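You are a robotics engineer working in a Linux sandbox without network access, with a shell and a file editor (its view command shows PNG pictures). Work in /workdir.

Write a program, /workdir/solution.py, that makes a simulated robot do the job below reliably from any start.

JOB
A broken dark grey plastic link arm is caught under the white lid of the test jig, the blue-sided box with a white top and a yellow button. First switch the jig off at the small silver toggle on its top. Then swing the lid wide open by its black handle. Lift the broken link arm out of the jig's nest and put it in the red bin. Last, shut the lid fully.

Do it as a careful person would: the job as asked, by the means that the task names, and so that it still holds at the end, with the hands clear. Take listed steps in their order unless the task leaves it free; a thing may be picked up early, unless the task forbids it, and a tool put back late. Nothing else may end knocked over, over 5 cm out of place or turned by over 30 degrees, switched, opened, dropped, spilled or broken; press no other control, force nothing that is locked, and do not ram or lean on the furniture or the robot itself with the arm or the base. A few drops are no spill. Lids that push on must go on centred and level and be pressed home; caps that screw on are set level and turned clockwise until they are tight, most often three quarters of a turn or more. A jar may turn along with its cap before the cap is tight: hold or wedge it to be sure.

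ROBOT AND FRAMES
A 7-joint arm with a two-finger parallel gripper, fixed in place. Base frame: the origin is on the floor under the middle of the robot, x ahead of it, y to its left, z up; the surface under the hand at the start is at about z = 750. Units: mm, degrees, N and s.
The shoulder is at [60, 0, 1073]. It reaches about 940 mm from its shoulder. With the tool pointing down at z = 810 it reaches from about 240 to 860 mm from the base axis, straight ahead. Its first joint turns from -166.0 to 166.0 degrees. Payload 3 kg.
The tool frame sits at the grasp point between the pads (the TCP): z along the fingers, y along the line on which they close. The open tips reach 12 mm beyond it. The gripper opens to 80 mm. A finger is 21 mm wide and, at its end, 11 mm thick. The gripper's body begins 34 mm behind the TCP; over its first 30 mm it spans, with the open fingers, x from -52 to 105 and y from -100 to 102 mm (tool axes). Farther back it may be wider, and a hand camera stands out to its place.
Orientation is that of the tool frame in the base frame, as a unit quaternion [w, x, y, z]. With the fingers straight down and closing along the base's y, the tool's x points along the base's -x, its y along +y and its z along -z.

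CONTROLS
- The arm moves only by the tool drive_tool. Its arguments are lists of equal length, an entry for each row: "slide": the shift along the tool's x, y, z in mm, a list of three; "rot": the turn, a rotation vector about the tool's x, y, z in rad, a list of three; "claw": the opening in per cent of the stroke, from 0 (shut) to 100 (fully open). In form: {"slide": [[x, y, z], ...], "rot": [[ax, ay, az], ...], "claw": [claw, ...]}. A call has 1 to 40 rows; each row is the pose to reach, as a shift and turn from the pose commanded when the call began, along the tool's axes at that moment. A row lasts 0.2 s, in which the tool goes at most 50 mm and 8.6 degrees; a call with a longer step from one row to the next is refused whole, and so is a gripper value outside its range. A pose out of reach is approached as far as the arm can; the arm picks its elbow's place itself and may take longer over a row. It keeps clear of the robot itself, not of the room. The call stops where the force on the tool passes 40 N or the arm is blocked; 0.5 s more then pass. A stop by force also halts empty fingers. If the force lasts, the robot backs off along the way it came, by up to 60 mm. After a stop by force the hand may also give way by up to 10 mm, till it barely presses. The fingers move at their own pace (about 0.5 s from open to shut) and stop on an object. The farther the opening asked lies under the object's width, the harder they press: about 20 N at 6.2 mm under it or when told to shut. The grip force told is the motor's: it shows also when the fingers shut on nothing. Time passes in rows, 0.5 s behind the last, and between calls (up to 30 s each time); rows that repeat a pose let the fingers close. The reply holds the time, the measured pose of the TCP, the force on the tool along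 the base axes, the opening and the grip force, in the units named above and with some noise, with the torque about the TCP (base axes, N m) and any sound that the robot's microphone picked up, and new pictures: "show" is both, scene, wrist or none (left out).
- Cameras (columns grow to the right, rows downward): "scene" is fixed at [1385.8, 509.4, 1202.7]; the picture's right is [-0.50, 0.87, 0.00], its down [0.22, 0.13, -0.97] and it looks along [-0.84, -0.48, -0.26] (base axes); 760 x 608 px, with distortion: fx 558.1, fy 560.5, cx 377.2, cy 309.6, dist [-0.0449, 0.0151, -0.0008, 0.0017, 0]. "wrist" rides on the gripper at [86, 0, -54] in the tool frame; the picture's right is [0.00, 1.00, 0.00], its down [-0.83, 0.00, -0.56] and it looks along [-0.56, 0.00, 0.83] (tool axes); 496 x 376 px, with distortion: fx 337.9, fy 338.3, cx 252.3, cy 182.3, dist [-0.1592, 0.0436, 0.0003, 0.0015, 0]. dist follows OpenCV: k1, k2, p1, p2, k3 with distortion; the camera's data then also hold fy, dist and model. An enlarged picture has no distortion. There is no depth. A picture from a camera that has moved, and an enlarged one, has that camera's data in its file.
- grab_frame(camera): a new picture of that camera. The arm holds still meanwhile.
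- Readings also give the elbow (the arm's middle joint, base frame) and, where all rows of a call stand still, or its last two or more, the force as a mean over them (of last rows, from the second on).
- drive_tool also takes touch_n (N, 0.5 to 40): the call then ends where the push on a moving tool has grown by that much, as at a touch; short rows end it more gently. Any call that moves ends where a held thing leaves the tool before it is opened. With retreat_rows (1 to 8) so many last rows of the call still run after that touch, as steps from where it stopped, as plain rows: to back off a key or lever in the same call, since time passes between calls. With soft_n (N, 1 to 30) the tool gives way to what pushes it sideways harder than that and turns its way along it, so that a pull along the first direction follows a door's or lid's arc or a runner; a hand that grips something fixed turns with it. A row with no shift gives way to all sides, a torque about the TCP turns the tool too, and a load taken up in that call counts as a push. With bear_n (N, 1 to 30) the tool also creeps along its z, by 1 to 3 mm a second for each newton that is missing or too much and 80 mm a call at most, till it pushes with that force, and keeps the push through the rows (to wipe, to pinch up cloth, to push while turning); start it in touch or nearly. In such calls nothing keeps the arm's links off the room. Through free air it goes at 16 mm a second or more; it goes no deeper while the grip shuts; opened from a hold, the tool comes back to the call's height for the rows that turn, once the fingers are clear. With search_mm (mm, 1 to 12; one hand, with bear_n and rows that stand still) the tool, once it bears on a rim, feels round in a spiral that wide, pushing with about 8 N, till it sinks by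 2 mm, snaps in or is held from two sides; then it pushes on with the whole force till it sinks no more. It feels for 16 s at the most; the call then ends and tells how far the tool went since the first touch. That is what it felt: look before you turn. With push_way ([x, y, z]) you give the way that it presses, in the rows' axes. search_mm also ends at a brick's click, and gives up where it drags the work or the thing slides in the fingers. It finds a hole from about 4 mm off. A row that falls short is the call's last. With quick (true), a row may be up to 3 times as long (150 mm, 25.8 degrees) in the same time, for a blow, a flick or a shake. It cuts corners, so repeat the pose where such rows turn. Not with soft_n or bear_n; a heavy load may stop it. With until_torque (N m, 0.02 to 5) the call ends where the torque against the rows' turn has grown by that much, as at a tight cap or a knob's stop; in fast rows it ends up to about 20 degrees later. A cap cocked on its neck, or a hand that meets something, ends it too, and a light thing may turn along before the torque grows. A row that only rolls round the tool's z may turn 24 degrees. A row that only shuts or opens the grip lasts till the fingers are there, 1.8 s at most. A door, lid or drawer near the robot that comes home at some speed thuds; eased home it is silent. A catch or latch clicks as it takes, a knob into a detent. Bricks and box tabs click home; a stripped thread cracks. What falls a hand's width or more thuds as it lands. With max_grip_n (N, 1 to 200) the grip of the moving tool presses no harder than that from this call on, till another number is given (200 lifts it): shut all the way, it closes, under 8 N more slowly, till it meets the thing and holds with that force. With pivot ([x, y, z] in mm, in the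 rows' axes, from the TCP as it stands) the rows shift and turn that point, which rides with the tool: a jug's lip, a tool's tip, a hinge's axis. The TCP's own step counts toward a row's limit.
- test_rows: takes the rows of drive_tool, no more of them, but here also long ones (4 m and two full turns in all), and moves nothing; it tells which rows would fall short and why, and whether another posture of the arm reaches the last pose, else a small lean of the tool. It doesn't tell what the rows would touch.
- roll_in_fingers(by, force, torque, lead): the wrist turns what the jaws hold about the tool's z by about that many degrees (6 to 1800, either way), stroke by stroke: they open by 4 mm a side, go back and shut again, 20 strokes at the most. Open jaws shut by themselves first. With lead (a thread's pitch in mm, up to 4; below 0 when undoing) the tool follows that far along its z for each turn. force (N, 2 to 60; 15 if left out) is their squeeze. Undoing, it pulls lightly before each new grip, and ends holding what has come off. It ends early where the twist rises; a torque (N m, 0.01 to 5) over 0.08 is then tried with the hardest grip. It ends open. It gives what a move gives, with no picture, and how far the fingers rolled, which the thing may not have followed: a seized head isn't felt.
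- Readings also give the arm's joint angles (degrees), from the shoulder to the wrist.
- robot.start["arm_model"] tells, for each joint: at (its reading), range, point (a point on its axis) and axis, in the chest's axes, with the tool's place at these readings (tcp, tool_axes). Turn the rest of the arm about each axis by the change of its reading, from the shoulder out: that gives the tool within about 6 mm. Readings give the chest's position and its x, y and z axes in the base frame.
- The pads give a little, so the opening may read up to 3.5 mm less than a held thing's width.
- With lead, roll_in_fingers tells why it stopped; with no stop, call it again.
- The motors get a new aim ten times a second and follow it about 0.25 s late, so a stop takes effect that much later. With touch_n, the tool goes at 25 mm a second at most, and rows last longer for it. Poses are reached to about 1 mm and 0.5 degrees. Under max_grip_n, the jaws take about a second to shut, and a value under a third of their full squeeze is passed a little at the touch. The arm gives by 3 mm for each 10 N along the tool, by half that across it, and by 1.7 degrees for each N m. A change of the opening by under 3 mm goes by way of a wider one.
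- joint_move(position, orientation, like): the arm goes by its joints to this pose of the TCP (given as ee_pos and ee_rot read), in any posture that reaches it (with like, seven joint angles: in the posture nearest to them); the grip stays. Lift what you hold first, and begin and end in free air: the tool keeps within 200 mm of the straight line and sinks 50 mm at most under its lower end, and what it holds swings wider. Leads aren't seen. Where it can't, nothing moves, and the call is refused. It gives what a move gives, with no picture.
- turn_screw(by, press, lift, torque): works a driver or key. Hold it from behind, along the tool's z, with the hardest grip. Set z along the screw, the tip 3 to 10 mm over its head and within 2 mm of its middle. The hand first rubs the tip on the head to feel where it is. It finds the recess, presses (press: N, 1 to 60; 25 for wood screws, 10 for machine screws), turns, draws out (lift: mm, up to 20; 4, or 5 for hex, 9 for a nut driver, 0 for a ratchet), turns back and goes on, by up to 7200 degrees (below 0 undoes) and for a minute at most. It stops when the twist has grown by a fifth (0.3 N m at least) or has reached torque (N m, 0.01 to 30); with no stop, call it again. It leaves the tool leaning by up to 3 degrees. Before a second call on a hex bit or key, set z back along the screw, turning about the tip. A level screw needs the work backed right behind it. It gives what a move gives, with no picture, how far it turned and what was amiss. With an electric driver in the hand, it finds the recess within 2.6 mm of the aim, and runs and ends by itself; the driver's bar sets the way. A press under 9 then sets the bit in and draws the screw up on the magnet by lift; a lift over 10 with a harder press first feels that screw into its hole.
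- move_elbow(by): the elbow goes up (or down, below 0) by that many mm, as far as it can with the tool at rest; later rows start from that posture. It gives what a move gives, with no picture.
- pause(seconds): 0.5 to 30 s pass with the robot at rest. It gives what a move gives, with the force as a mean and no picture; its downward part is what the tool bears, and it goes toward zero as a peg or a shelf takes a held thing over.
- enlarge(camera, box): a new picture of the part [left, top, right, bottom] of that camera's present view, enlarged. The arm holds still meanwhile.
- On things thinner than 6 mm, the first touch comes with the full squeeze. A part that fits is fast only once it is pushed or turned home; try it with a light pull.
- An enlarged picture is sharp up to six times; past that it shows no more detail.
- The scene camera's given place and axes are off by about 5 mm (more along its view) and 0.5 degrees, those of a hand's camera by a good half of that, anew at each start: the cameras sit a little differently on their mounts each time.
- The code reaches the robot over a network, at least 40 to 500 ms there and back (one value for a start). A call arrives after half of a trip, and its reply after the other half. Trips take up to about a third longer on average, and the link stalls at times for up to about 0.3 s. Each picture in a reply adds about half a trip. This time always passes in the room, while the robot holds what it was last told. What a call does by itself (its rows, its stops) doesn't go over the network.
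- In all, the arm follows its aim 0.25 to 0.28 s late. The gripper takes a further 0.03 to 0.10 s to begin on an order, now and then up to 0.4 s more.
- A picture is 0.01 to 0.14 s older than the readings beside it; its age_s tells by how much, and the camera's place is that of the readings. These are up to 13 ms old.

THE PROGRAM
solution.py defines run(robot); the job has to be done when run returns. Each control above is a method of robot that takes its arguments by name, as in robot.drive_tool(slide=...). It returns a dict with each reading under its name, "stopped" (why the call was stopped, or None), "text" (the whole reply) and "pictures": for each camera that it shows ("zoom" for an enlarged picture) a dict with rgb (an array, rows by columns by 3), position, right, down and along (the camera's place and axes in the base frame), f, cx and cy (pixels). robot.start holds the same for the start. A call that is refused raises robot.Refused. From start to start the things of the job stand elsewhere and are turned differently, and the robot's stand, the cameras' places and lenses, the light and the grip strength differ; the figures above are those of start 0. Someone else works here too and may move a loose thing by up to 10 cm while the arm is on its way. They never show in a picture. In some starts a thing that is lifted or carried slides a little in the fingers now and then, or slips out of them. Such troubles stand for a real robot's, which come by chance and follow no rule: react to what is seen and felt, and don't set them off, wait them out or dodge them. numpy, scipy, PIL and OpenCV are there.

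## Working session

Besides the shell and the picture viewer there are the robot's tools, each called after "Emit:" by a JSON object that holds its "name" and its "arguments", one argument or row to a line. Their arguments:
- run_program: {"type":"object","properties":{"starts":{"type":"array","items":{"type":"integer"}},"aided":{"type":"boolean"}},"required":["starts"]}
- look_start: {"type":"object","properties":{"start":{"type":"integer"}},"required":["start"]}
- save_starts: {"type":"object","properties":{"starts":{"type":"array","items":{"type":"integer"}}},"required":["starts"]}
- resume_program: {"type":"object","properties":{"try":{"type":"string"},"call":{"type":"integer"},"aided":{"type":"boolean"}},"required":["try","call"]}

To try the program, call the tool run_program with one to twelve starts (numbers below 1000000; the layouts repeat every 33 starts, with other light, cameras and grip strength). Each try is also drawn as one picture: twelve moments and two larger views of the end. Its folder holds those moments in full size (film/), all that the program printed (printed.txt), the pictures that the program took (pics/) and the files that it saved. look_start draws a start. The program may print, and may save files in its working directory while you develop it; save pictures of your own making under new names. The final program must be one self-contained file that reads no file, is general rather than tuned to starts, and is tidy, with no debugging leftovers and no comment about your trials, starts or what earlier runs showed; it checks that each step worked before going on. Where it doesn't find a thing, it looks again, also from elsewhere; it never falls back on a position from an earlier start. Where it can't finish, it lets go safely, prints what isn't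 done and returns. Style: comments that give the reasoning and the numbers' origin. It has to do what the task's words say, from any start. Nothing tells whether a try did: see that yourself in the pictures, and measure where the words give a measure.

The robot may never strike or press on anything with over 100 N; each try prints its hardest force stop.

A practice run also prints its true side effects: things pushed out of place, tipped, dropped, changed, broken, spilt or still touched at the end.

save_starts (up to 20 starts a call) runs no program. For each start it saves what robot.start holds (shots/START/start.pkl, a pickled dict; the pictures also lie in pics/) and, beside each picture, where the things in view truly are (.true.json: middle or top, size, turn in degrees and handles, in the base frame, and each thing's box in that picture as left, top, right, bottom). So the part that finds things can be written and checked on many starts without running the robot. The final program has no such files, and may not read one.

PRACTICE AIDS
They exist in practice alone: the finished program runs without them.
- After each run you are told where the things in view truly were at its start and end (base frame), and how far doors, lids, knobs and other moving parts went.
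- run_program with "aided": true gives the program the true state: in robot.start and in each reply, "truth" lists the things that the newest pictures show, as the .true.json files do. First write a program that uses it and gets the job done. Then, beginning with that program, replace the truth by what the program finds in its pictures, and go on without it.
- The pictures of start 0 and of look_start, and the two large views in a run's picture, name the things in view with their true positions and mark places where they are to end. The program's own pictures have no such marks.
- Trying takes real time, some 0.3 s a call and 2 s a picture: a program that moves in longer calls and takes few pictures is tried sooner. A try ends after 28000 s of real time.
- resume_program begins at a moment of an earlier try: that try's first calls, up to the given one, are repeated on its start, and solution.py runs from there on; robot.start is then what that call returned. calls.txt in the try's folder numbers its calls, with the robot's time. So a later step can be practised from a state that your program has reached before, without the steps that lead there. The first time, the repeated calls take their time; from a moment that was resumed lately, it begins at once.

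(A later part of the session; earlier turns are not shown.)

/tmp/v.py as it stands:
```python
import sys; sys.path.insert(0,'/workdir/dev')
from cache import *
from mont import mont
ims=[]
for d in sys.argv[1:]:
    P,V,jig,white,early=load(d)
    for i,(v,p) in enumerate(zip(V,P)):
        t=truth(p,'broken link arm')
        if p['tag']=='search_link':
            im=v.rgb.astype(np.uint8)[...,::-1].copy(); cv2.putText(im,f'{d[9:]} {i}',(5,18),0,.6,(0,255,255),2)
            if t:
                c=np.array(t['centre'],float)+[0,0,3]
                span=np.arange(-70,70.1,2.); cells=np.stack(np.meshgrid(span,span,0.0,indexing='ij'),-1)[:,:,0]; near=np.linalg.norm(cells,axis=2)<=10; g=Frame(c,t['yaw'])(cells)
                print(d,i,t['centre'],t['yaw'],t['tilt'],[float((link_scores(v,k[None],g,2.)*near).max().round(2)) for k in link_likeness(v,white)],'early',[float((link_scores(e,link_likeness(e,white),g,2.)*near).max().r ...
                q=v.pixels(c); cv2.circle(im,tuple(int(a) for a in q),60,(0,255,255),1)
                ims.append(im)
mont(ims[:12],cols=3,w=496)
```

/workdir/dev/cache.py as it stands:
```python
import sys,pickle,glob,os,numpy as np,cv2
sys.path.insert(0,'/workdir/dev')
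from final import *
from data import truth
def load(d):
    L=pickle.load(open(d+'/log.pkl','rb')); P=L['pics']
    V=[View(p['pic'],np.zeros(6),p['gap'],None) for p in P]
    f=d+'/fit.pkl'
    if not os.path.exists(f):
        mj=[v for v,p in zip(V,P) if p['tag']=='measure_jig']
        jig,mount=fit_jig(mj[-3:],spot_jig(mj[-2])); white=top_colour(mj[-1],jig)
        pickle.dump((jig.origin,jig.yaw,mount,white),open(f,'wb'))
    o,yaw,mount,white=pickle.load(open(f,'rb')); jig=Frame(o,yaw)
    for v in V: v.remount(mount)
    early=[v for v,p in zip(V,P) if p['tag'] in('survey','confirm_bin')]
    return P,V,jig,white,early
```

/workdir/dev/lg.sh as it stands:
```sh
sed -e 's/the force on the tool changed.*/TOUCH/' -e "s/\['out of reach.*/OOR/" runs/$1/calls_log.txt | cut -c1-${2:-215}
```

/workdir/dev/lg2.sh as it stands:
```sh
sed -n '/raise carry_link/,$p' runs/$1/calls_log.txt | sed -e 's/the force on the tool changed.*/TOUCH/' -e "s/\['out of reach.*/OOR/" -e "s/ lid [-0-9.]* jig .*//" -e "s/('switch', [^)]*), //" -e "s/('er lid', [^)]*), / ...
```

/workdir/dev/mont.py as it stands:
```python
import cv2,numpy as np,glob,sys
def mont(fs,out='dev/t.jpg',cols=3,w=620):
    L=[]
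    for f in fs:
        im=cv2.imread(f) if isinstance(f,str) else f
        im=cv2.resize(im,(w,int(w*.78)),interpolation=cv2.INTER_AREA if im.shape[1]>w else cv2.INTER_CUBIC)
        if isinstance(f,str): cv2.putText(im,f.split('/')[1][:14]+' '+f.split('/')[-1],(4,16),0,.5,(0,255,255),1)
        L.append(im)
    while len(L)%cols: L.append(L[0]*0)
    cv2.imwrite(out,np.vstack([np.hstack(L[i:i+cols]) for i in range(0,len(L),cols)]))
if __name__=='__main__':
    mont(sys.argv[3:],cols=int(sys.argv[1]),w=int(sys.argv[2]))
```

Emit:
{"name": "run_program", "arguments": {
  "starts": [6,11,13,14,15,16,17],
  "aided": true
}}

```text
start 6: the program ran to its end; ended at 266 s after 97 calls; force stops 0; side effects: none; picture: runs/018_start6/film.png
truly, at the start (base frame, mm): pad tester switch middle [594.0, -578.0, 799.0], turned to 22.0 degrees (shut -22.0, open 22.0); tester lid middle [610.0, -475.0, 814.0], turned to 11.8 degrees (shut 0.0, open 105.0); broken link arm middle [593.0, -470.0, 793.0], turned 0.0 degrees; reject bin middle [804.0, 359.0, 812.0], turned 175.0 degrees; empty pulp tray middle [565.0, -230.0, 801.0], turned -88.0 degrees
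truly, at the end (base frame, mm): pad tester switch middle [582.0, -578.0, 799.0], turned to -22.0 degrees (shut -22.0, open 22.0); tester lid middle [608.0, -475.0, 801.0], turned to -0.0 degrees (shut 0.0, open 105.0); broken link arm middle [808.0, 372.0, 762.0], turned -78.0 degrees; reject bin middle [807.0, 359.0, 813.0], turned 174.0 degrees; test button middle [530.0, -578.0, 794.0], slid to -0.0 (shut 0.0, open 4.0); wide cable end middle [607.0, -684.0, 754.0], turned 141.0 degrees; small cable end middle [644.0, -700.0, 753.0], turned 131.0 degrees; wide cable end middle [675.0, -687.0, 754.0], turned 125.0 degrees; empty pulp tray middle [565.0, -230.0, 801.0], turned -88.0 degrees; loose lead end middle [655.0, -736.0, 754.0]; speed dial middle [828.0, -485.0, 825.0], turned to 0.0 degrees (shut -120.0, open 120.0); small cable end middle [707.0, -705.0, 753.0], turned 115.0 degrees; wide cable end middle [740.0, -671.0, 754.0], turned 111.0 degrees; direction switch middle [834.0, -542.0, 824.0], turned to 22.0 degrees (shut -22.0, open 22.0); loose lead end middle [674.0, -743.0, 754.0]; stop button middle [825.0, -428.0, 819.0], slid to -0.0 (shut 0.0, open 4.0)
truly, parts that move: pad tester switch turns from -22 (shut) to 22 (open) degrees: 22 at the start, -22 to 22 on the way, -22 at the end; tester lid turns from 0 (shut) to 105 (open) degrees: 11.8 at the start, -0 to 102.3 on the way, -0 at the end; check scale tare button slides from 0 (shut) to 2 (open) mm: -0 at the start, -0 to -0 on the way, -0 at the end; swivel collar turns from -90 (shut) to 90 (open) degrees: -0 at the start, -0 to -0 on the way, -0 at the end; test button slides from 0 (shut) to 4 (open) mm: -0 at the start, -0 to -0 on the way, -0 at the end; speed dial turns from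 -120 (shut) to 120 (open) degrees: 0 at the start, 0 to 0 on the way, 0 at the end; stop button slides from 0 (shut) to 4 (open) mm: -0 at the start, -0 to -0 on the way, -0 at the end; direction switch turns from -22 (shut) to 22 (open) degrees: 22 at the start, 22 to 22 on the way, 22 at the end
drop rows [77]
dropped at row 77 of call lay_link_in_bin 16 8
raise lay_link_in_bin Slipped('the link has slipped') [819. 373. 985.] 105.7
Done: the jig is off, the link is in the red bin and the lid is shut.

start 11: the program ran to its end; ended at 216 s after 80 calls; force stops 0; side effects: none; picture: runs/018_start11/film.png
truly, at the start (base frame, mm): pad tester switch middle [594.0, -578.0, 799.0], turned to 22.0 degrees (shut -22.0, open 22.0); tester lid middle [610.0, -475.0, 814.0], turned to 11.8 degrees (shut 0.0, open 105.0); broken link arm middle [593.0, -470.0, 793.0], turned 0.0 degrees; reject bin middle [805.0, 365.0, 812.0], turned -3.0 degrees
truly, at the end (base frame, mm): pad tester switch middle [582.0, -578.0, 799.0], turned to -22.0 degrees (shut -22.0, open 22.0); tester lid middle [608.0, -475.0, 802.0], turned to 0.6 degrees (shut 0.0, open 105.0); reject bin middle [805.0, 365.0, 813.0], turned -3.0 degrees; test button middle [530.0, -578.0, 794.0], slid to -0.0 (shut 0.0, open 4.0); wide cable end middle [607.0, -684.0, 754.0], turned 141.0 degrees; small cable end middle [644.0, -700.0, 753.0], turned 131.0 degrees; empty pulp tray middle [565.0, -230.0, 801.0], turned -88.0 degrees; wide cable end middle [675.0, -687.0, 754.0], turned 125.0 degrees; loose lead end middle [655.0, -736.0, 754.0]; speed dial middle [828.0, -485.0, 825.0], turned to 0.0 degrees (shut -120.0, open 120.0); small cable end middle [707.0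, -705.0, 753.0], turned 115.0 degrees; direction switch middle [834.0, -542.0, 824.0], turned to 22.0 degrees (shut -22.0, open 22.0); wide cable end middle [740.0, -671.0, 754.0], turned 111.0 degrees; stop button middle [825.0, -428.0, 819.0], slid to -0.0 (shut 0.0, open 4.0); loose lead end middle [674.0, -743.0, 754.0]; start button middle [825.0, -382.0, 819.0], slid to -0.0 (shut 0.0, open 4.0)
truly, parts that move: pad tester switch turns from -22 (shut) to 22 (open) degrees: 22 at the start, -22 to 22 on the way, -22 at the end; tester lid turns from 0 (shut) to 105 (open) degrees: 11.8 at the start, 0.6 to 103.4 on the way, 0.6 at the end; check scale tare button slides from 0 (shut) to 2 (open) mm: -0 at the start, -0 to -0 on the way, -0 at the end; swivel collar turns from -90 (shut) to 90 (open) degrees: -0 at the start, -0 to -0 on the way, -0 at the end; lead tester switch turns from -22 (shut) to 22 (open) degrees: -22 at the start, -22 to -22 on the way, -22 at the end; test button slides from 0 (shut) to 4 (open) mm: -0 at the start, -0 to -0 on the way, -0 at the end; speed dial turns from -120 (shut) to 120 (open) degrees: 0 at the start, 0 to 0 on the way, 0 at the end; stop button slides from 0 (shut) to 4 (open) mm: -0 at the start, -0 to -0 on the way, -0 at the end
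drop rows [76]
dropped at row 76 of call lay_link_in_bin 17 6
raise lay_link_in_bin Slipped('the link has slipped') [840. 386. 985.] 109.7
Done: the jig is off, the link is in the red bin and the lid is shut.

start 13: the program ran to its end; ended at 198 s after 66 calls; force stops 0; side effects: none; picture: runs/018_start13/film.png
truly, at the start (base frame, mm): pad tester switch middle [594.0, -578.0, 799.0], turned to 22.0 degrees (shut -22.0, open 22.0); tester lid middle [610.0, -475.0, 814.0], turned to 11.8 degrees (shut 0.0, open 105.0); broken link arm middle [593.0, -470.0, 793.0], turned 0.0 degrees; reject bin middle [814.0, 357.0, 812.0], turned 14.0 degrees; empty pulp tray middle [565.0, -230.0, 801.0], turned -88.0 degrees
truly, at the end (base frame, mm): pad tester switch middle [582.0, -578.0, 799.0], turned to -22.0 degrees (shut -22.0, open 22.0); tester lid middle [685.0, -475.0, 860.0], turned to 102.5 degrees (shut 0.0, open 105.0); broken link arm middle [642.0, 323.0, 762.0], turned 72.0 degrees; reject bin middle [814.0, 357.0, 813.0], turned 14.0 degrees; lot card block middle [545.0, 198.0, 756.0], turned 0.0 degrees
truly, parts that move: pad tester switch turns from -22 (shut) to 22 (open) degrees: 22 at the start, -22 to 22 on the way, -22 at the end; tester lid turns from 0 (shut) to 105 (open) degrees: 11.8 at the start, 11.8 to 102.6 on the way, 102.5 at the end; check scale tare button slides from 0 (shut) to 2 (open) mm: -0 at the start, -0 to -0 on the way, -0 at the end; swivel collar turns from -90 (shut) to 90 (open) degrees: -0 at the start, -0 to -0 on the way, -0 at the end; lead tester switch turns from -22 (shut) to 22 (open) degrees: -22 at the start, -22 to -22 on the way, -22 at the end; speed dial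 turns from -120 (shut) to 120 (open) degrees: 0 at the start, 0 to 0 on the way, 0 at the end; stop button slides from 0 (shut) to 4 (open) mm: -0 at the start, -0 to -0 on the way, -0 at the end; direction switch turns from -22 (shut) to 22 (open) degrees: 22 at the start, 22 to 22 on the way, 22 at the end
drop rows [78]
dropped at row 78 of call lay_link_in_bin 17 9
raise lay_link_in_bin Slipped('the link has slipped') [823. 404. 985.] 104.2
Stopped: the link was not found. Not done: put the link in the red bin, shut the lid.

start 14: the program ran to its end; ended at 273 s after 100 calls; force stops 0; side effects: ink was pushed out of place; card was pushed out of place; picture: runs/018_start14/film.png
truly, at the start (base frame, mm): pad tester switch middle [594.0, -578.0, 799.0], turned to 22.0 degrees (shut -22.0, open 22.0); tester lid middle [610.0, -475.0, 814.0], turned to 11.8 degrees (shut 0.0, open 105.0); broken link arm middle [593.0, -470.0, 793.0], turned 0.0 degrees; reject bin middle [831.0, 408.0, 812.0], turned 1.0 degrees; empty pulp tray middle [565.0, -230.0, 801.0], turned -88.0 degrees
truly, at the end (base frame, mm): pad tester switch middle [582.0, -578.0, 799.0], turned to -22.0 degrees (shut -22.0, open 22.0); tester lid middle [608.0, -475.0, 801.0], turned to -0.0 degrees (shut 0.0, open 105.0); reject bin middle [831.0, 408.0, 813.0], turned 1.0 degrees; test button middle [530.0, -578.0, 794.0], slid to -0.0 (shut 0.0, open 4.0); wide cable end middle [607.0, -684.0, 754.0], turned 141.0 degrees; small cable end middle [644.0, -700.0, 753.0], turned 131.0 degrees; wide cable end middle [675.0, -687.0, 754.0], turned 125.0 degrees; empty pulp tray middle [565.0, -230.0, 801.0], turned -88.0 degrees; loose lead end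 middle [654.0, -736.0, 754.0]; speed dial middle [828.0, -485.0, 825.0], turned to 0.0 degrees (shut -120.0, open 120.0); small cable end middle [707.0, -705.0, 753.0], turned 115.0 degrees; direction switch middle [834.0, -542.0, 824.0], turned to 22.0 degrees (shut -22.0, open 22.0); wide cable end middle [740.0, -671.0, 754.0], turned 111.0 degrees; loose lead end middle [674.0, -744.0, 754.0]; stop button middle [825.0, -428.0, 819.0], slid to -0.0 (shut 0.0, open 4.0); emergency stop knob middle [845.0, -608.0, 840.0], slid to 0.0 (shut 0.0, open 8.0)
truly, parts that move: pad tester switch turns from -22 (shut) to 22 (open) degrees: 22 at the start, -22 to 22 on the way, -22 at the end; tester lid turns from 0 (shut) to 105 (open) degrees: 11.8 at the start, -0 to 104.9 on the way, -0 at the end; check scale tare button slides from 0 (shut) to 2 (open) mm: -0 at the start, -0 to -0 on the way, -0 at the end; swivel collar turns from -90 (shut) to 90 (open) degrees: -0 at the start, -0 to -0 on the way, -0 at the end; lead tester switch turns from -22 (shut) to 22 (open) degrees: -22 at the start, -22 to -22 on the way, -22 at the end; test button slides from 0 (shut) to 4 (open) mm: -0 at the start, -0 to -0 on the way, -0 at the end; speed dial turns from -120 (shut) to 120 (open) degrees: 0 at the start, 0 to 0 on the way, 0 at the end; stop button slides from 0 (shut) to 4 (open) mm: -0 at the start, -0 to -0 on the way, -0 at the end
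drop rows [79]
raise carry_link Slipped('the link has slipped') [412. 166. 977.] 99.8
raise carry_link Slipped('the link has slipped') [480. 107. 920.] 134.7
dropped at row 79 of call carry_link 7 0
raise carry_link Slipped('the link has slipped') [512. 149. 838.] 170.0
Done: the jig is off, the link is in the red bin and the lid is shut.

start 15: the program ran to its end; ended at 153 s after 63 calls; force stops 0; side effects: none; picture: runs/018_start15/film.png
truly, at the start (base frame, mm): pad tester switch middle [594.0, -578.0, 799.0], turned to 22.0 degrees (shut -22.0, open 22.0); tester lid middle [610.0, -475.0, 814.0], turned to 11.8 degrees (shut 0.0, open 105.0); broken link arm middle [593.0, -470.0, 793.0], turned 0.0 degrees; reject bin middle [848.0, 318.0, 812.0], turned -98.0 degrees; empty pulp tray middle [565.0, -230.0, 801.0], turned -88.0 degrees
truly, at the end (base frame, mm): pad tester switch middle [582.0, -578.0, 799.0], turned to -22.0 degrees (shut -22.0, open 22.0); tester lid middle [608.0, -475.0, 801.0], turned to -0.0 degrees (shut 0.0, open 105.0); reject bin middle [848.0, 318.0, 812.0], turned -98.0 degrees; test button middle [530.0, -578.0, 794.0], slid to -0.0 (shut 0.0, open 4.0); wide cable end middle [607.0, -684.0, 754.0], turned 141.0 degrees; small cable end middle [644.0, -700.0, 753.0], turned 131.0 degrees; wide cable end middle [675.0, -687.0, 754.0], turned 125.0 degrees; empty pulp tray middle [565.0, -230.0, 801.0], turned -88.0 degrees; loose lead end middle [655.0, -736.0, 754.0]; speed dial middle [828.0, -485.0, 825.0], turned to 0.0 degrees (shut -120.0, open 120.0); small cable end middle [707.0, -705.0, 753.0], turned 115.0 degrees; wide cable end middle [740.0, -671.0, 754.0], turned 111.0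 degrees; direction switch middle [834.0, -542.0, 824.0], turned to 22.0 degrees (shut -22.0, open 22.0); loose lead end middle [674.0, -743.0, 754.0]; stop button middle [825.0, -428.0, 819.0], slid to -0.0 (shut 0.0, open 4.0); emergency stop knob middle [845.0, -608.0, 840.0], slid to 0.0 (shut 0.0, open 8.0)
truly, parts that move: pad tester switch turns from -22 (shut) to 22 (open) degrees: 22 at the start, -22 to 22 on the way, -22 at the end; tester lid turns from 0 (shut) to 105 (open) degrees: 11.8 at the start, -0 to 102.6 on the way, -0 at the end; check scale tare button slides from 0 (shut) to 2 (open) mm: -0 at the start, -0 to -0 on the way, -0 at the end; swivel collar turns from -90 (shut) to 90 (open) degrees: -0 at the start, -0 to -0 on the way, -0 at the end; lead tester switch turns from -22 (shut) to 22 (open) degrees: -22 at the start, -22 to -22 on the way, -22 at the end; test button slides from 0 (shut) to 4 (open) mm: -0 at the start, -0 to -0 on the way, -0 at the end; speed dial turns from -120 (shut) to 120 (open) degrees: 0 at the start, 0 to 0 on the way, 0 at the end; stop button slides from 0 (shut) to 4 (open) mm: -0 at the start, -0 to -0 on the way, -0 at the end
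drop rows [79]
dropped at row 79 of call lay_link_in_bin 16 11
raise lay_link_in_bin Slipped('the link has slipped') [823. 319. 985.] 102.4
Done: the jig is off, the link is in the red bin and the lid is shut.

start 16: the program ran to its end; ended at 150 s after 63 calls; force stops 0; side effects: none; picture: runs/018_start16/film.png
truly, at the start (base frame, mm): pad tester switch middle [594.0, -478.0, 799.0], turned to 22.0 degrees (shut -22.0, open 22.0); tester lid middle [610.0, -375.0, 814.0], turned to 11.8 degrees (shut 0.0, open 105.0); broken link arm middle [593.0, -370.0, 793.0], turned 0.0 degrees; reject bin middle [793.0, 449.0, 812.0], turned 172.0 degrees; empty pulp tray middle [565.0, -130.0, 801.0], turned -88.0 degrees; check scale tare button middle [499.0, 70.0, 769.0], slid to -0.0 (shut 0.0, open 2.0); check scale middle [585.0, 125.0, 759.0], turned -90.0 degrees
truly, at the end (base frame, mm): pad tester switch middle [582.0, -478.0, 799.0], turned to -22.0 degrees (shut -22.0, open 22.0); tester lid middle [608.0, -375.0, 801.0], turned to -0.0 degrees (shut 0.0, open 105.0); reject bin middle [794.0, 449.0, 813.0], turned 172.0 degrees; test button middle [530.0, -478.0, 794.0], slid to -0.0 (shut 0.0, open 4.0); wide cable end middle [607.0, -584.0, 754.0], turned 141.0 degrees; small cable end middle [644.0, -600.0, 753.0], turned 131.0 degrees; empty pulp tray middle [565.0, -130.0, 801.0], turned -88.0 degrees; wide cable end middle [675.0, -587.0, 754.0], turned 125.0 degrees; loose lead end middle [654.0, -636.0, 754.0]; speed dial middle [828.0, -385.0, 825.0], turned to 0.0 degrees (shut -120.0, open 120.0); small cable end middle [707.0, -605.0, 753.0], turned 115.0 degrees; direction switch middle [834.0, -442.0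, 824.0], turned to 22.0 degrees (shut -22.0, open 22.0); wide cable end middle [740.0, -571.0, 754.0], turned 111.0 degrees; stop button middle [825.0, -328.0, 819.0], slid to -0.0 (shut 0.0, open 4.0); loose lead end middle [674.0, -644.0, 754.0]; start button middle [825.0, -282.0, 819.0], slid to -0.0 (shut 0.0, open 4.0)
truly, parts that move: pad tester switch turns from -22 (shut) to 22 (open) degrees: 22 at the start, -22 to 22 on the way, -22 at the end; tester lid turns from 0 (shut) to 105 (open) degrees: 11.8 at the start, -0 to 103.7 on the way, -0 at the end; check scale tare button slides from 0 (shut) to 2 (open) mm: -0 at the start, -0 to -0 on the way, -0 at the end; test button slides from 0 (shut) to 4 (open) mm: -0 at the start, -0 to -0 on the way, -0 at the end; swivel collar turns from -90 (shut) to 90 (open) degrees: -0 at the start, -0 to -0 on the way, -0 at the end; lead tester switch turns from -22 (shut) to 22 (open) degrees: -22 at the start, -22 to -22 on the way, -22 at the end; start button slides from 0 (shut) to 4 (open) mm: -0 at the start, -0 to -0 on the way, -0 at the end; stop button slides from 0 (shut) to 4 (open) mm: -0 at the start, -0 to -0 on the way, -0 at the end
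drop rows [79]
dropped at row 79 of call lay_link_in_bin 17 12
raise lay_link_in_bin Slipped('the link has slipped') [800. 469. 985.] 101.0
Done: the jig is off, the link is in the red bin and the lid is shut.

start 17: the program ran to its end; ended at 294 s after 106 calls; force stops 0; side effects: none; picture: runs/018_start17/film.png
truly, at the start (base frame, mm): pad tester switch middle [594.0, -578.0, 799.0], turned to 22.0 degrees (shut -22.0, open 22.0); tester lid middle [610.0, -475.0, 814.0], turned to 11.8 degrees (shut 0.0, open 105.0); broken link arm middle [593.0, -470.0, 793.0], turned 0.0 degrees; reject bin middle [828.0, 360.0, 812.0], turned -148.0 degrees; check scale tare button middle [499.0, -30.0, 769.0], slid to -0.0 (shut 0.0, open 2.0); empty pulp tray middle [565.0, -230.0, 801.0], turned -88.0 degrees; check scale middle [585.0, 25.0, 759.0], turned -90.0 degrees
truly, at the end (base frame, mm): pad tester switch middle [582.0, -578.0, 799.0], turned to -22.0 degrees (shut -22.0, open 22.0); tester lid middle [608.0, -475.0, 801.0], turned to -0.0 degrees (shut 0.0, open 105.0); reject bin middle [828.0, 360.0, 813.0], turned -148.0 degrees; test button middle [530.0, -578.0, 794.0], slid to -0.0 (shut 0.0, open 4.0); wide cable end middle [607.0, -684.0, 754.0], turned 141.0 degrees; small cable end middle [644.0, -700.0, 753.0], turned 131.0 degrees; wide cable end middle [675.0, -687.0, 754.0], turned 125.0 degrees; empty pulp tray middle [565.0, -230.0, 801.0], turned -88.0 degrees; loose lead end middle [655.0, -736.0, 754.0]; speed dial middle [828.0, -485.0, 825.0], turned to 0.0 degrees (shut -120.0, open 120.0); small cable end middle [707.0, -705.0, 753.0], turned 115.0 degrees; wide cable end middle [740.0,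 -671.0, 754.0], turned 111.0 degrees; direction switch middle [834.0, -542.0, 824.0], turned to 22.0 degrees (shut -22.0, open 22.0); loose lead end middle [674.0, -743.0, 754.0]; stop button middle [825.0, -428.0, 819.0], slid to -0.0 (shut 0.0, open 4.0); emergency stop knob middle [845.0, -608.0, 840.0], slid to 0.0 (shut 0.0, open 8.0)
truly, parts that move: pad tester switch turns from -22 (shut) to 22 (open) degrees: 22 at the start, -22 to 22 on the way, -22 at the end; tester lid turns from 0 (shut) to 105 (open) degrees: 11.8 at the start, -0 to 102.8 on the way, -0 at the end; check scale tare button slides from 0 (shut) to 2 (open) mm: -0 at the start, -0 to -0 on the way, -0 at the end; swivel collar turns from -90 (shut) to 90 (open) degrees: -0 at the start, -0 to -0 on the way, -0 at the end; lead tester switch turns from -22 (shut) to 22 (open) degrees: -22 at the start, -22 to -22 on the way, -22 at the end; test button slides from 0 (shut) to 4 (open) mm: -0 at the start, -0 to -0 on the way, -0 at the end; speed dial turns from -120 (shut) to 120 (open) degrees: 0 at the start, 0 to 0 on the way, 0 at the end; stop button slides from 0 (shut) to 4 (open) mm: -0 at the start, -0 to -0 on the way, -0 at the end
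drop rows [76]
raise carry_link Slipped('the link has slipped') [417. 129. 969.] 100.0
dropped at row 76 of call carry_link 6 0
raise carry_link Slipped('the link has slipped') [440.  58. 920.] 133.8
raise carry_link Slipped('the link has slipped') [422. 165. 982.] 180.4
Done: the jig is off, the link is in the red bin and the lid is shut.
```

```bash
cd /workdir && sh dev/lg2.sh 018_start14 175 | grep -v "^  # " | sed -n '1,52p' | sed -e 's/ j \[[^]]*\]//' ; python3 /tmp/v.py runs/018_start14 >/dev/null
```

```text
101.3 bin_link 2  [411.5, 167.9, 977.9] F [0.5, -0.4, -0.5] gap 19.9 0.1  
102.4 search_link 2  [411.4, 167.9, 985.8] F [-0.1, 0.0, -0.8] gap 19.9 0.0  
106.9 search_link 19  [402.4, 206.4, 1058.6] F [0.2, -0.1, 0.2] gap 79.6 0.1  
  picture 10 search_link wrist [('nk arm', [449.0, 110.0, 771.0], 172.0, 81)]
112.6 search_link 5  [447.9, 151.4, 977.8] F [-0.1, -0.1, 0.4] gap 79.6 0.1  
  picture 11 search_link wrist [('nk arm', [449.0, 110.0, 771.0], 172.0, 81)]
119.3 pick_link 25  [479.0, 108.7, 940.9] F [0.2, -0.3, 0.4] gap 38.9 0.0  
128.0 pick_link 40 {'touch_n': 4} [478.9, 105.9, 782.2] F [0.5, 0.0, 0.9] gap 38.9 0.1 stopped in row 38: TOUCH
129.2 pick_link 2  [479.5, 105.1, 783.2] F [-0.1, -0.2, -0.4] gap 38.9 0.0  
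130.5 pick_link 2 {'max_grip_n': 200} [479.5, 105.1, 783.1] F [-0.3, 0.8, 0.2] gap 15.8 36.7  
132.6 carry_link 7  [479.4, 106.5, 844.1] F [-0.7, 0.1, 0.0] gap 15.7 36.7  
134.7 carry_link 5  [479.9, 106.1, 920.4] F [-0.2, -0.7, 0.0] gap 0.0 28.4 stopped in row 5: the held thing left the tool
136.4 bin_link 2  [479.9, 106.1, 920.3] F [0.2, 0.7, 0.7] gap 19.9 0.1  
138.1 search_link 5  [480.5, 106.7, 985.4] F [-0.6, -0.5, -0.1] gap 19.9 0.0  
143.8 search_link 25  [477.7, 146.6, 1058.3] F [0.2, 0.0, 0.1] gap 79.7 0.1  
  picture 12 search_link wrist [('nk arm', [539.0, 144.0, 759.0], 172.0, 90)]
148.2 search_link 5  [536.1, 184.2, 977.8] F [0.1, 0.4, 0.3] gap 79.7 0.0  
  picture 13 search_link wrist [('nk arm', [539.0, 144.0, 759.0], 172.0, 90)]
156.3 pick_link 32  [511.9, 148.7, 940.8] F [-0.5, -0.3, -0.5] gap 50.7 0.1  
165.4 pick_link 40 {'touch_n': 4} [511.4, 147.5, 777.0] F [1.1, -0.2, 1.0] gap 50.8 0.2 stopped in row 40: TOUCH
166.6 pick_link 2  [510.5, 146.9, 778.3] F [1.4, 1.0, -0.4] gap 50.7 0.2  
167.9 pick_link 2 {'max_grip_n': 200} [510.9, 147.2, 778.8] F [0.3, -0.8, 2.9] gap 15.4 37.3  
170.0 carry_link 7  [511.5, 147.2, 838.1] F [0.1, -0.3, 0.3] gap 0.0 27.5  
171.3 bin_link 2  [511.5, 147.1, 838.0] F [-0.3, -0.1, 0.4] gap 19.9 0.0  
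173.8 search_link 9  [512.1, 147.7, 985.0] F [-0.2, 0.4, 0.3] gap 19.9 0.0  
176.1 search_link 8  [473.8, 150.9, 1058.1] F [-0.3, 0.1, -0.1] gap 79.9 0.1  
  picture 14 search_link wrist [('nk arm', [542.0, 157.0, 759.0], -161.0, 90)]
180.6 search_link 4  [502.9, 158.9, 976.6] F [-0.1, -0.5, -0.3] gap 79.9 0.1  
  picture 15 search_link wrist [('nk arm', [542.0, 157.0, 759.0], -161.0, 90)]
189.5 pick_link 33  [517.1, 147.4, 940.0] F [0.2, 0.5, 0.2] gap 51.1 0.0  
198.6 pick_link 40 {'touch_n': 4} [516.0, 146.7, 774.9] F [-0.8, -1.3, 1.6] gap 51.1 0.0 stopped in row 40: TOUCH
199.8 pick_link 2  [515.9, 146.7, 776.9] F [0.3, 0.4, 0.6] gap 51.1 0.1  
201.1 pick_link 2 {'max_grip_n': 200} [516.0, 146.8, 777.1] F [-0.1, 0.2, 1.4] gap 15.6 37.0  
203.2 carry_link 7  [516.6, 147.3, 837.9] F [0.0, -0.3, -0.9] gap 15.6 37.1  
205.1 carry_link 6  [516.5, 147.7, 921.5] F [0.0, -0.8, -0.3] gap 15.6 37.2  
211.9 carry_link 30  [485.5, 224.2, 985.7] F [0.1, 0.8, 0.4] gap 15.6 36.9  
215.7 lay_link_in_bin 15  [854.6, 358.5, 981.9] F [-0.9, -0.6, -0.3] gap 15.5 37.2  
  picture 16 measure_bin wrist [('nk arm', [846.0, 351.0, 950.0], 24.0, 82)]
217.2 lay_link_in_bin 2  [852.9, 357.0, 961.0] F [0.1, 1.2, -0.1] gap 15.5 36.9  
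223.3 lay_link_in_bin 26 {'touch_n': 4} [854.3, 355.8, 860.9] F [0.5, 0.6, 0.3] gap 15.5 37.1  
224.6 lay_link_in_bin 2  [854.2, 355.8, 859.8] F [0.8, -0.8, -0.3] gap 40.4 0.1  
226.9 lay_link_in_bin 8  [854.5, 357.0, 986.0] F [0.5, 0.5, 1.0] gap 40.4 0.0  
228.2 lay_link_in_bin 2  [854.5, 357.0, 985.9] F [-0.6, -0.2, -1.2] gap 79.8 0.0  
  picture 17 measure_bin wrist [('nk arm', [837.0, 344.0, 762.0], 43.0, 180)]
236.3 shut_lid 26  [519.5, -142.2, 1065.4] F [0.0, 0.2, -0.3] gap 79.8 0.1  
237.3 shut_lid 0 {'by': 150} [519.6, -142.1, 1065.4] F [-0.5, 0.2, 0.2] gap 79.8 0.1  OOR
240.4 look_at_lid 12  [629.8, -440.8, 1008.8] F [-0.1, -0.4, -0.2] gap 79.8 0.0  
  picture 18 look_at_lid wrist [('nk arm', [837.0, 344.0, 762.0], 43.0, 180)]
242.6 grip_handle 6  [736.1, -444.8, 938.1] F [-0.6, 0.1, 0.9] gap 19.7 0.0  
245.4 grip_handle 11 {'touch_n': 4} [730.5, -464.7, 910.1] F [0.1, 0.0, 0.8] gap 19.7 0.2 stopped in row 10: TOUCH
247.4 grip_handle 2 {'max_grip_n': 10} [730.8, -464.7, 910.0] F [-1.7, -0.9, 0.3] gap 7.9 20.2  
248.5 grip_handle 2  [731.0, -464.3, 910.6] F [-0.4, -0.5, -0.1] gap 11.9 0.0  
```

View /workdir/dev/t.jpg

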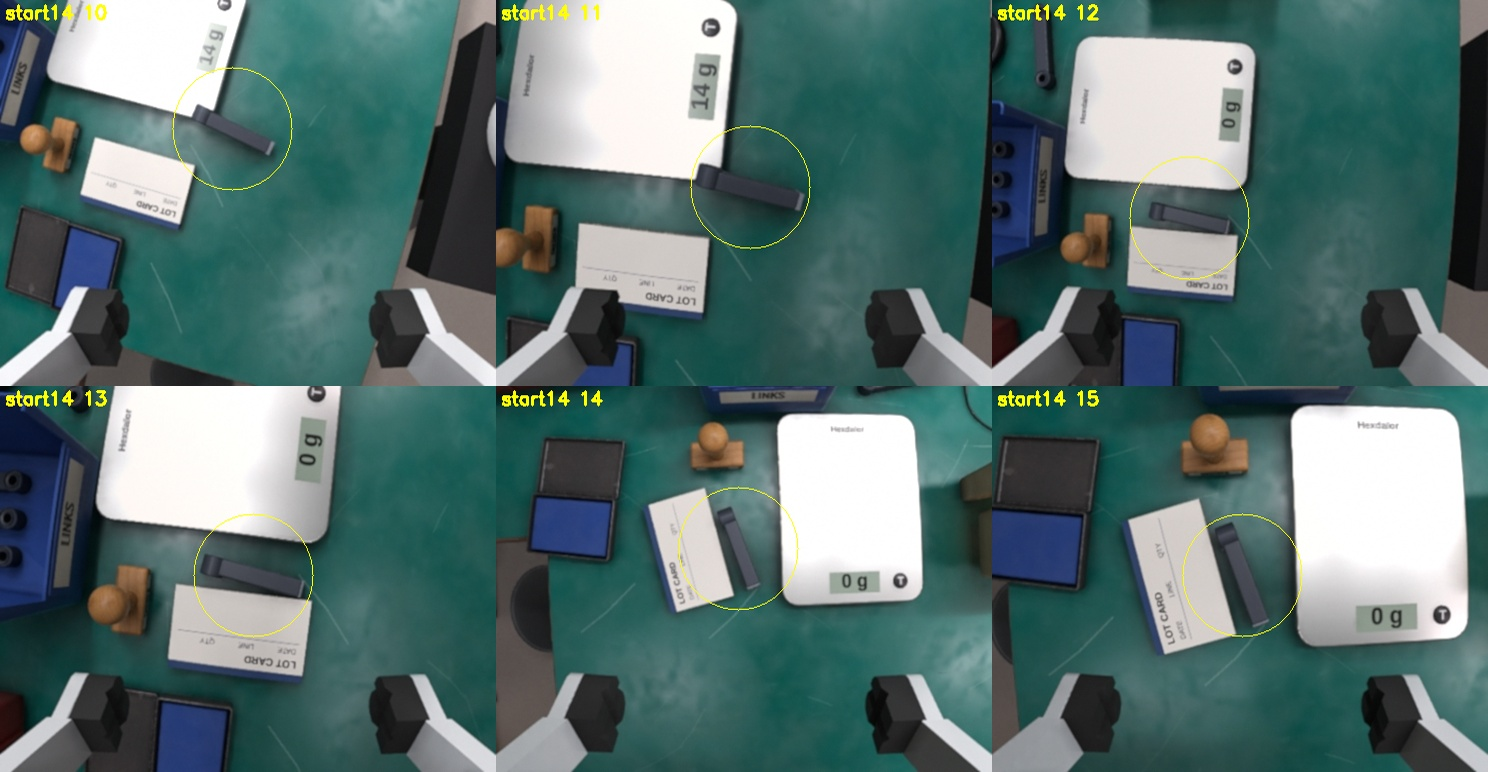

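```bash
cd /workdir && python3 - <<'E'
import pickle
L=pickle.load(open('runs/018_start14/log.pkl','rb'))
for i,p in enumerate(L['pics']):
    o=[(t['name'],t['centre'],t.get('yaw'),t.get('size')) for t in p['truth'] or [] if any(k in t['name'] for k in('ink','card','stamp')) and 'link' not in t['name']]
    if o: print(i,p['tag'],[x[:3] for x in o]); last=o if len(o)>2 else None
    if i==10: print(o)
E
ls runs/018_start14/film; grep -n "" runs/018_start14/calls.txt | sed -n '50,80p' | cut -c1-120
```

```text
2 survey [('lot card block', [545.0, 198.0, 756.0], 0.0), ('rubber stamp', [650.0, 180.0, 789.0], -90.0), ('ink pad', [615.0, 320.0, 758.0], -90.0)]
3 confirm_bin [('ink pad', [615.0, 320.0, 758.0], -90.0), ('rubber stamp', [650.0, 180.0, 789.0], -90.0), ('lot card block', [545.0, 198.0, 756.0], 0.0)]
10 search_link [('lot card block', [545.0, 198.0, 756.0], 0.0), ('rubber stamp', [650.0, 180.0, 789.0], -90.0), ('ink pad', [615.0, 320.0, 758.0], -90.0)]
[('lot card block', [545.0, 198.0, 756.0], 0.0, [127.0, 76.0, 11.0]), ('rubber stamp', [650.0, 180.0, 789.0], -90.0, [62.0, 32.0, 78.0]), ('ink pad', [615.0, 320.0, 758.0], -90.0, [110.0, 144.0, 16.0])]
11 search_link [('lot card block', [545.0, 198.0, 756.0], 0.0), ('rubber stamp', [650.0, 180.0, 789.0], -90.0), ('ink pad', [615.0, 320.0, 758.0], -90.0)]
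12 search_link [('lot card block', [545.0, 198.0, 756.0], 0.0), ('rubber stamp', [650.0, 180.0, 789.0], -90.0), ('ink pad', [615.0, 320.0, 758.0], -90.0)]
13 search_link [('lot card block', [545.0, 198.0, 756.0], 0.0), ('rubber stamp', [650.0, 180.0, 789.0], -90.0), ('ink pad', [615.0, 320.0, 758.0], -90.0)]
14 search_link [('lot card block', [541.0, 217.0, 756.0], 14.0), ('rubber stamp', [650.0, 180.0, 789.0], -90.0), ('ink pad', [611.0, 357.0, 758.0], -98.0)]
15 search_link [('lot card block', [541.0, 217.0, 756.0], 14.0), ('rubber stamp', [650.0, 180.0, 789.0], -90.0), ('ink pad', [611.0, 357.0, 758.0], -98.0)]
16 measure_bin [('rubber stamp', [650.0, 180.0, 789.0], -90.0), ('ink pad', [612.0, 382.0, 758.0], -113.0), ('lot card block', [508.0, 267.0, 756.0], 40.0)]
17 measure_bin [('rubber stamp', [650.0, 180.0, 789.0], -90.0), ('ink pad', [612.0, 382.0, 758.0], -113.0), ('lot card block', [508.0, 267.0, 756.0], 40.0)]
00_0s.png
01_19s.png
02_40s.png
03_53s.png
04_75s.png
05_100s.png
06_119s.png
07_144s.png
08_176s.png
09_200s.png
10_236s.png
11_273s.png
50:50 130.5 s drive_tool
51:51 132.6 s drive_tool
52:52 134.7 s drive_tool
53:53 136.4 s drive_tool
54:54 138.1 s drive_tool
55:55 143.8 s drive_tool
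56:56 144.0 s grab_frame
57:57 148.2 s drive_tool
58:58 148.3 s grab_frame
59:59 156.3 s drive_tool
60:60 165.4 s drive_tool
61:61 166.6 s drive_tool
62:62 167.9 s drive_tool
63:63 170.0 s drive_tool
64:64 171.3 s drive_tool
65:65 173.8 s drive_tool
66:66 176.1 s drive_tool
67:67 176.2 s grab_frame
68:68 180.6 s drive_tool
69:69 180.8 s grab_frame
70:70 189.5 s drive_tool
71:71 198.6 s drive_tool
72:72 199.8 s drive_tool
73:73 201.1 s drive_tool
74:74 203.2 s drive_tool
75:75 205.1 s drive_tool
76:76 211.9 s drive_tool
77:77 215.7 s drive_tool
78:78 215.8 s grab_frame
79:79 217.2 s drive_tool
80:80 223.3 s drive_tool
```

View /workdir/runs/018_start14/film.png

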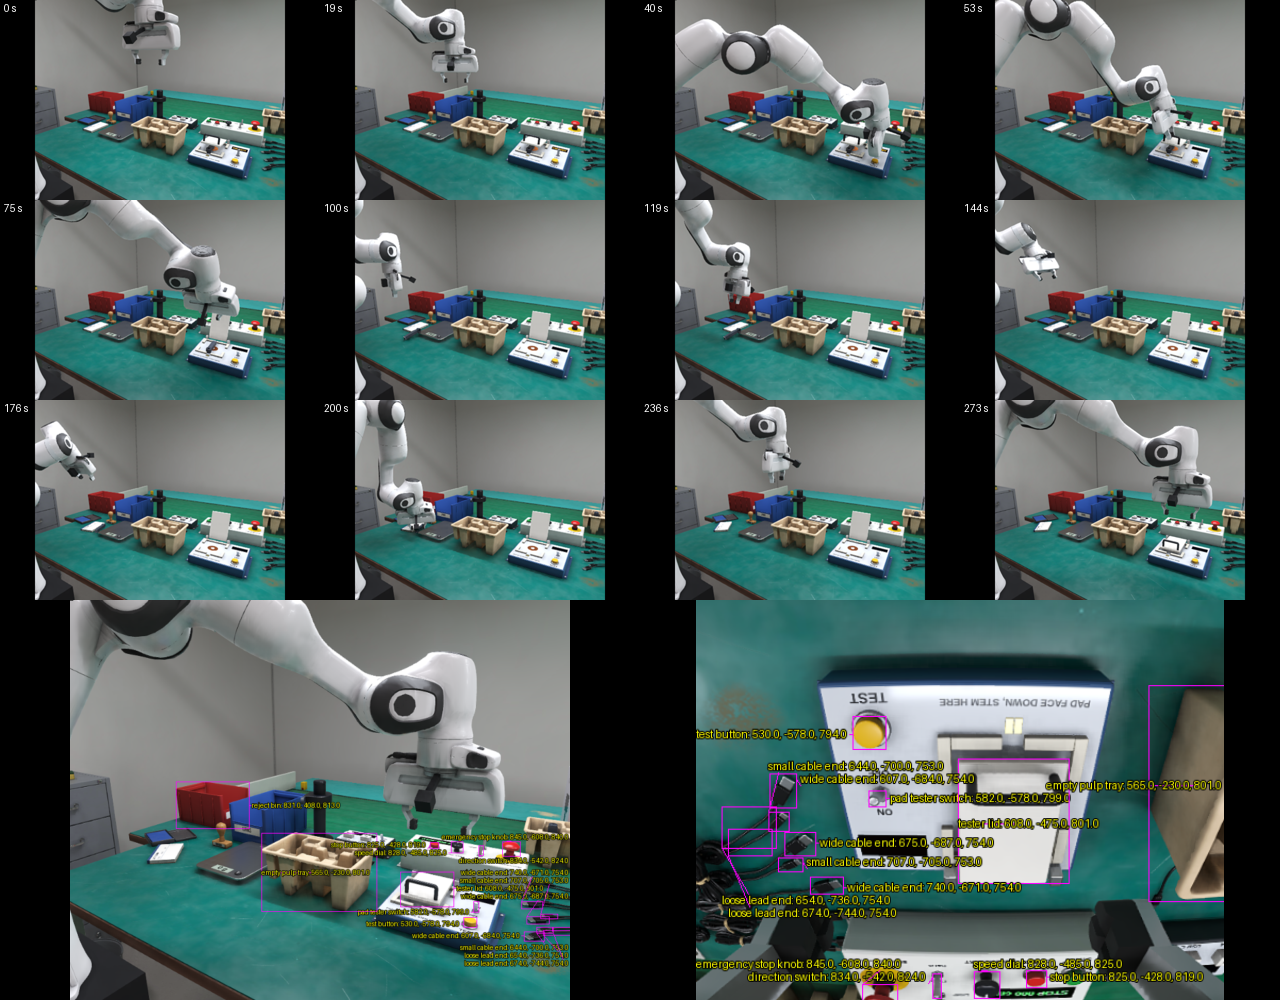

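```bash
cd /workdir && sed -i 's/float((link_scores(v,k\[None\],g,2.)\*near).max().round(2))/round(float((link_scores(v,k[None],g,2.)*near).max()),2)/; s/float((link_scores(e,link_likeness(e,white),g,2.)\*near).max().round(2))/round(float((link_scores(e,link_likeness(e,white),g,2.)*near).max()),2)/' /tmp/v.py; python3 /tmp/v.py runs/018_start13 runs/018_start6 | cut -c1-170; sh dev/lg.sh 018_start11 170 | sed -n '/shut_lid/,$p' | grep -v "^  # [lg]" | sed -e 's/ j \[[^]]*\]//' -e 's/ jig .*//' | tail -14
```

```text
runs/018_start13 10 [642.0, 323.0, 762.0] 72.0 180 [0.29, -0.0, -0.0, -0.0, 0.28, 0.21, -0.0, 0.1] early [0.0, 0.02, 0.0, 0.06]
runs/018_start13 11 [642.0, 323.0, 762.0] 72.0 180 [0.16, -0.0, -0.0, -0.0, 0.22, 0.07, -0.0, -0.0] early [0.0, 0.02, 0.0, 0.06]
runs/018_start13 12 [642.0, 323.0, 762.0] 72.0 180 [0.0, 0.0, 0.0, 0.0, 0.11, 0.35, 0.33, 0.32] early [0.0, 0.02, 0.0, 0.06]
runs/018_start13 13 [642.0, 323.0, 762.0] 72.0 180 [-0.0, -0.0, 0.03, 0.1, 0.1, 0.1, -0.0, 0.36] early [0.0, 0.02, 0.0, 0.06]
runs/018_start13 14 [642.0, 323.0, 762.0] 72.0 180 [0.0, 0.0, 0.0, 0.0, 0.0, 0.0, 0.0, 0.0] early [0.0, 0.02, 0.0, 0.06]
runs/018_start13 15 [642.0, 323.0, 762.0] 72.0 180 [0.04, 0.02, 0.02, -0.0, 0.06, 0.01, 0.01, -0.0] early [0.0, 0.02, 0.0, 0.06]
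runs/018_start13 16 [642.0, 323.0, 762.0] 72.0 180 [-0.0, 0.1, 0.02, 0.01, 0.12, -0.0, -0.0, -0.0] early [0.0, 0.02, 0.0, 0.06]
runs/018_start13 17 [642.0, 323.0, 762.0] 72.0 180 [0.05, -0.0, 0.01, 0.02, 0.04, 0.0, 0.16, 0.17] early [0.0, 0.02, 0.0, 0.06]
runs/018_start13 18 [642.0, 323.0, 762.0] 72.0 180 [0.0, 0.0, 0.0, 0.0, 0.0, 0.0, 0.0, 0.0] early [0.0, 0.02, 0.0, 0.06]
runs/018_start13 19 [642.0, 323.0, 762.0] 72.0 180 [0.0, 0.0, 0.0, 0.0, 0.0, 0.0, 0.0, 0.0] early [0.0, 0.02, 0.0, 0.06]
runs/018_start6 10 [655.0, 353.0, 768.0] 131.0 90 [0.07, -0.0, 0.23, 0.31, 0.12, 0.22, 0.73, 0.84] early [0.0, 0.01, 0.0, 0.02]
runs/018_start6 11 [655.0, 353.0, 768.0] 131.0 90 [0.12, 0.13, 0.32, 0.25, 0.1, 0.33, 0.87, 0.8] early [0.0, 0.01, 0.0, 0.02]
runs/018_start6 12 [655.0, 353.0, 768.0] 131.0 90 [0.17, 0.22, 0.27, 0.26, 0.12, 0.7, 0.85, 0.81] early [0.0, 0.01, 0.0, 0.02]
runs/018_start6 13 [655.0, 353.0, 768.0] 131.0 90 [0.14, 0.19, 0.3, 0.26, 0.08, 0.6, 0.89, 0.82] early [0.0, 0.01, 0.0, 0.02]
runs/018_start6 14 [655.0, 353.0, 768.0] 131.0 90 [0.18, 0.24, 0.28, 0.28, 0.15, 0.75, 0.84, 0.81] early [0.0, 0.01, 0.0, 0.02]
runs/018_start6 15 [655.0, 353.0, 768.0] 131.0 90 [0.16, 0.28, 0.3, 0.28, 0.16, 0.74, 0.89, 0.84] early [0.0, 0.01, 0.0, 0.02]
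187.4 grip_handle 12 {'touch_n': 4} [729.7, -461.3, 910.8] F [-0.5, 0.0, 1.0] gap 19.5 0.0 stopped in row 11: TOUCH
189.4 grip_handle 2 {'max_grip_n': 10} [729.8, -461.3, 911.0] F [1.6, -0.1, 1.8] gap 8.0 8.8  
190.6 grip_handle 2  [729.5, -461.3, 910.0] F [0.9, 0.1, 0.0] gap 11.7 0.1  
192.0 grip_handle 3 {'touch_n': 4} [727.9, -466.2, 902.7] F [0.0, -0.2, -0.3] gap 11.7 0.0  
193.3 grip_handle 2  [727.5, -466.0, 902.5] F [1.2, -1.8, -0.9] gap 7.8 28.0  
202.2 swing 40 {'touch_n': 20} [564.4, -466.8, 843.9] F [2.7, -0.2, 0.2] gap 7.8 28.3  
  # swing -> True lid 3.9
205.0 swing 18 {'touch_n': 6} [561.4, -466.7, 835.0] F [-4.1, 2.4, 2.8] gap 7.8 28.3 stopped in row 10: TOUCH
  # swing -> False lid -0.9
206.9 shut_lid 2  [561.4, -466.7, 834.9] F [0.7, -1.6, -0.5] gap 22.0 0.0  
209.6 shut_lid 6  [562.3, -450.1, 881.2] F [-0.2, 1.2, -0.1] gap 22.0 0.1  
215.0 look_at_lid 23  [512.7, -508.0, 969.4] F [0.1, 0.8, -0.3] gap 80.1 0.1  
  picture 16 look_at_lid wrist [('switch', -22.0, '', ''), ('er lid', 0.6, '', ''), ('nk arm', [808.0, 429.0, 762.0], 3.0, 180), ('ct bin', [805.0, 365.0, 813.0], -3.0, 0
  # shut_lid -> None lid 0.5
```

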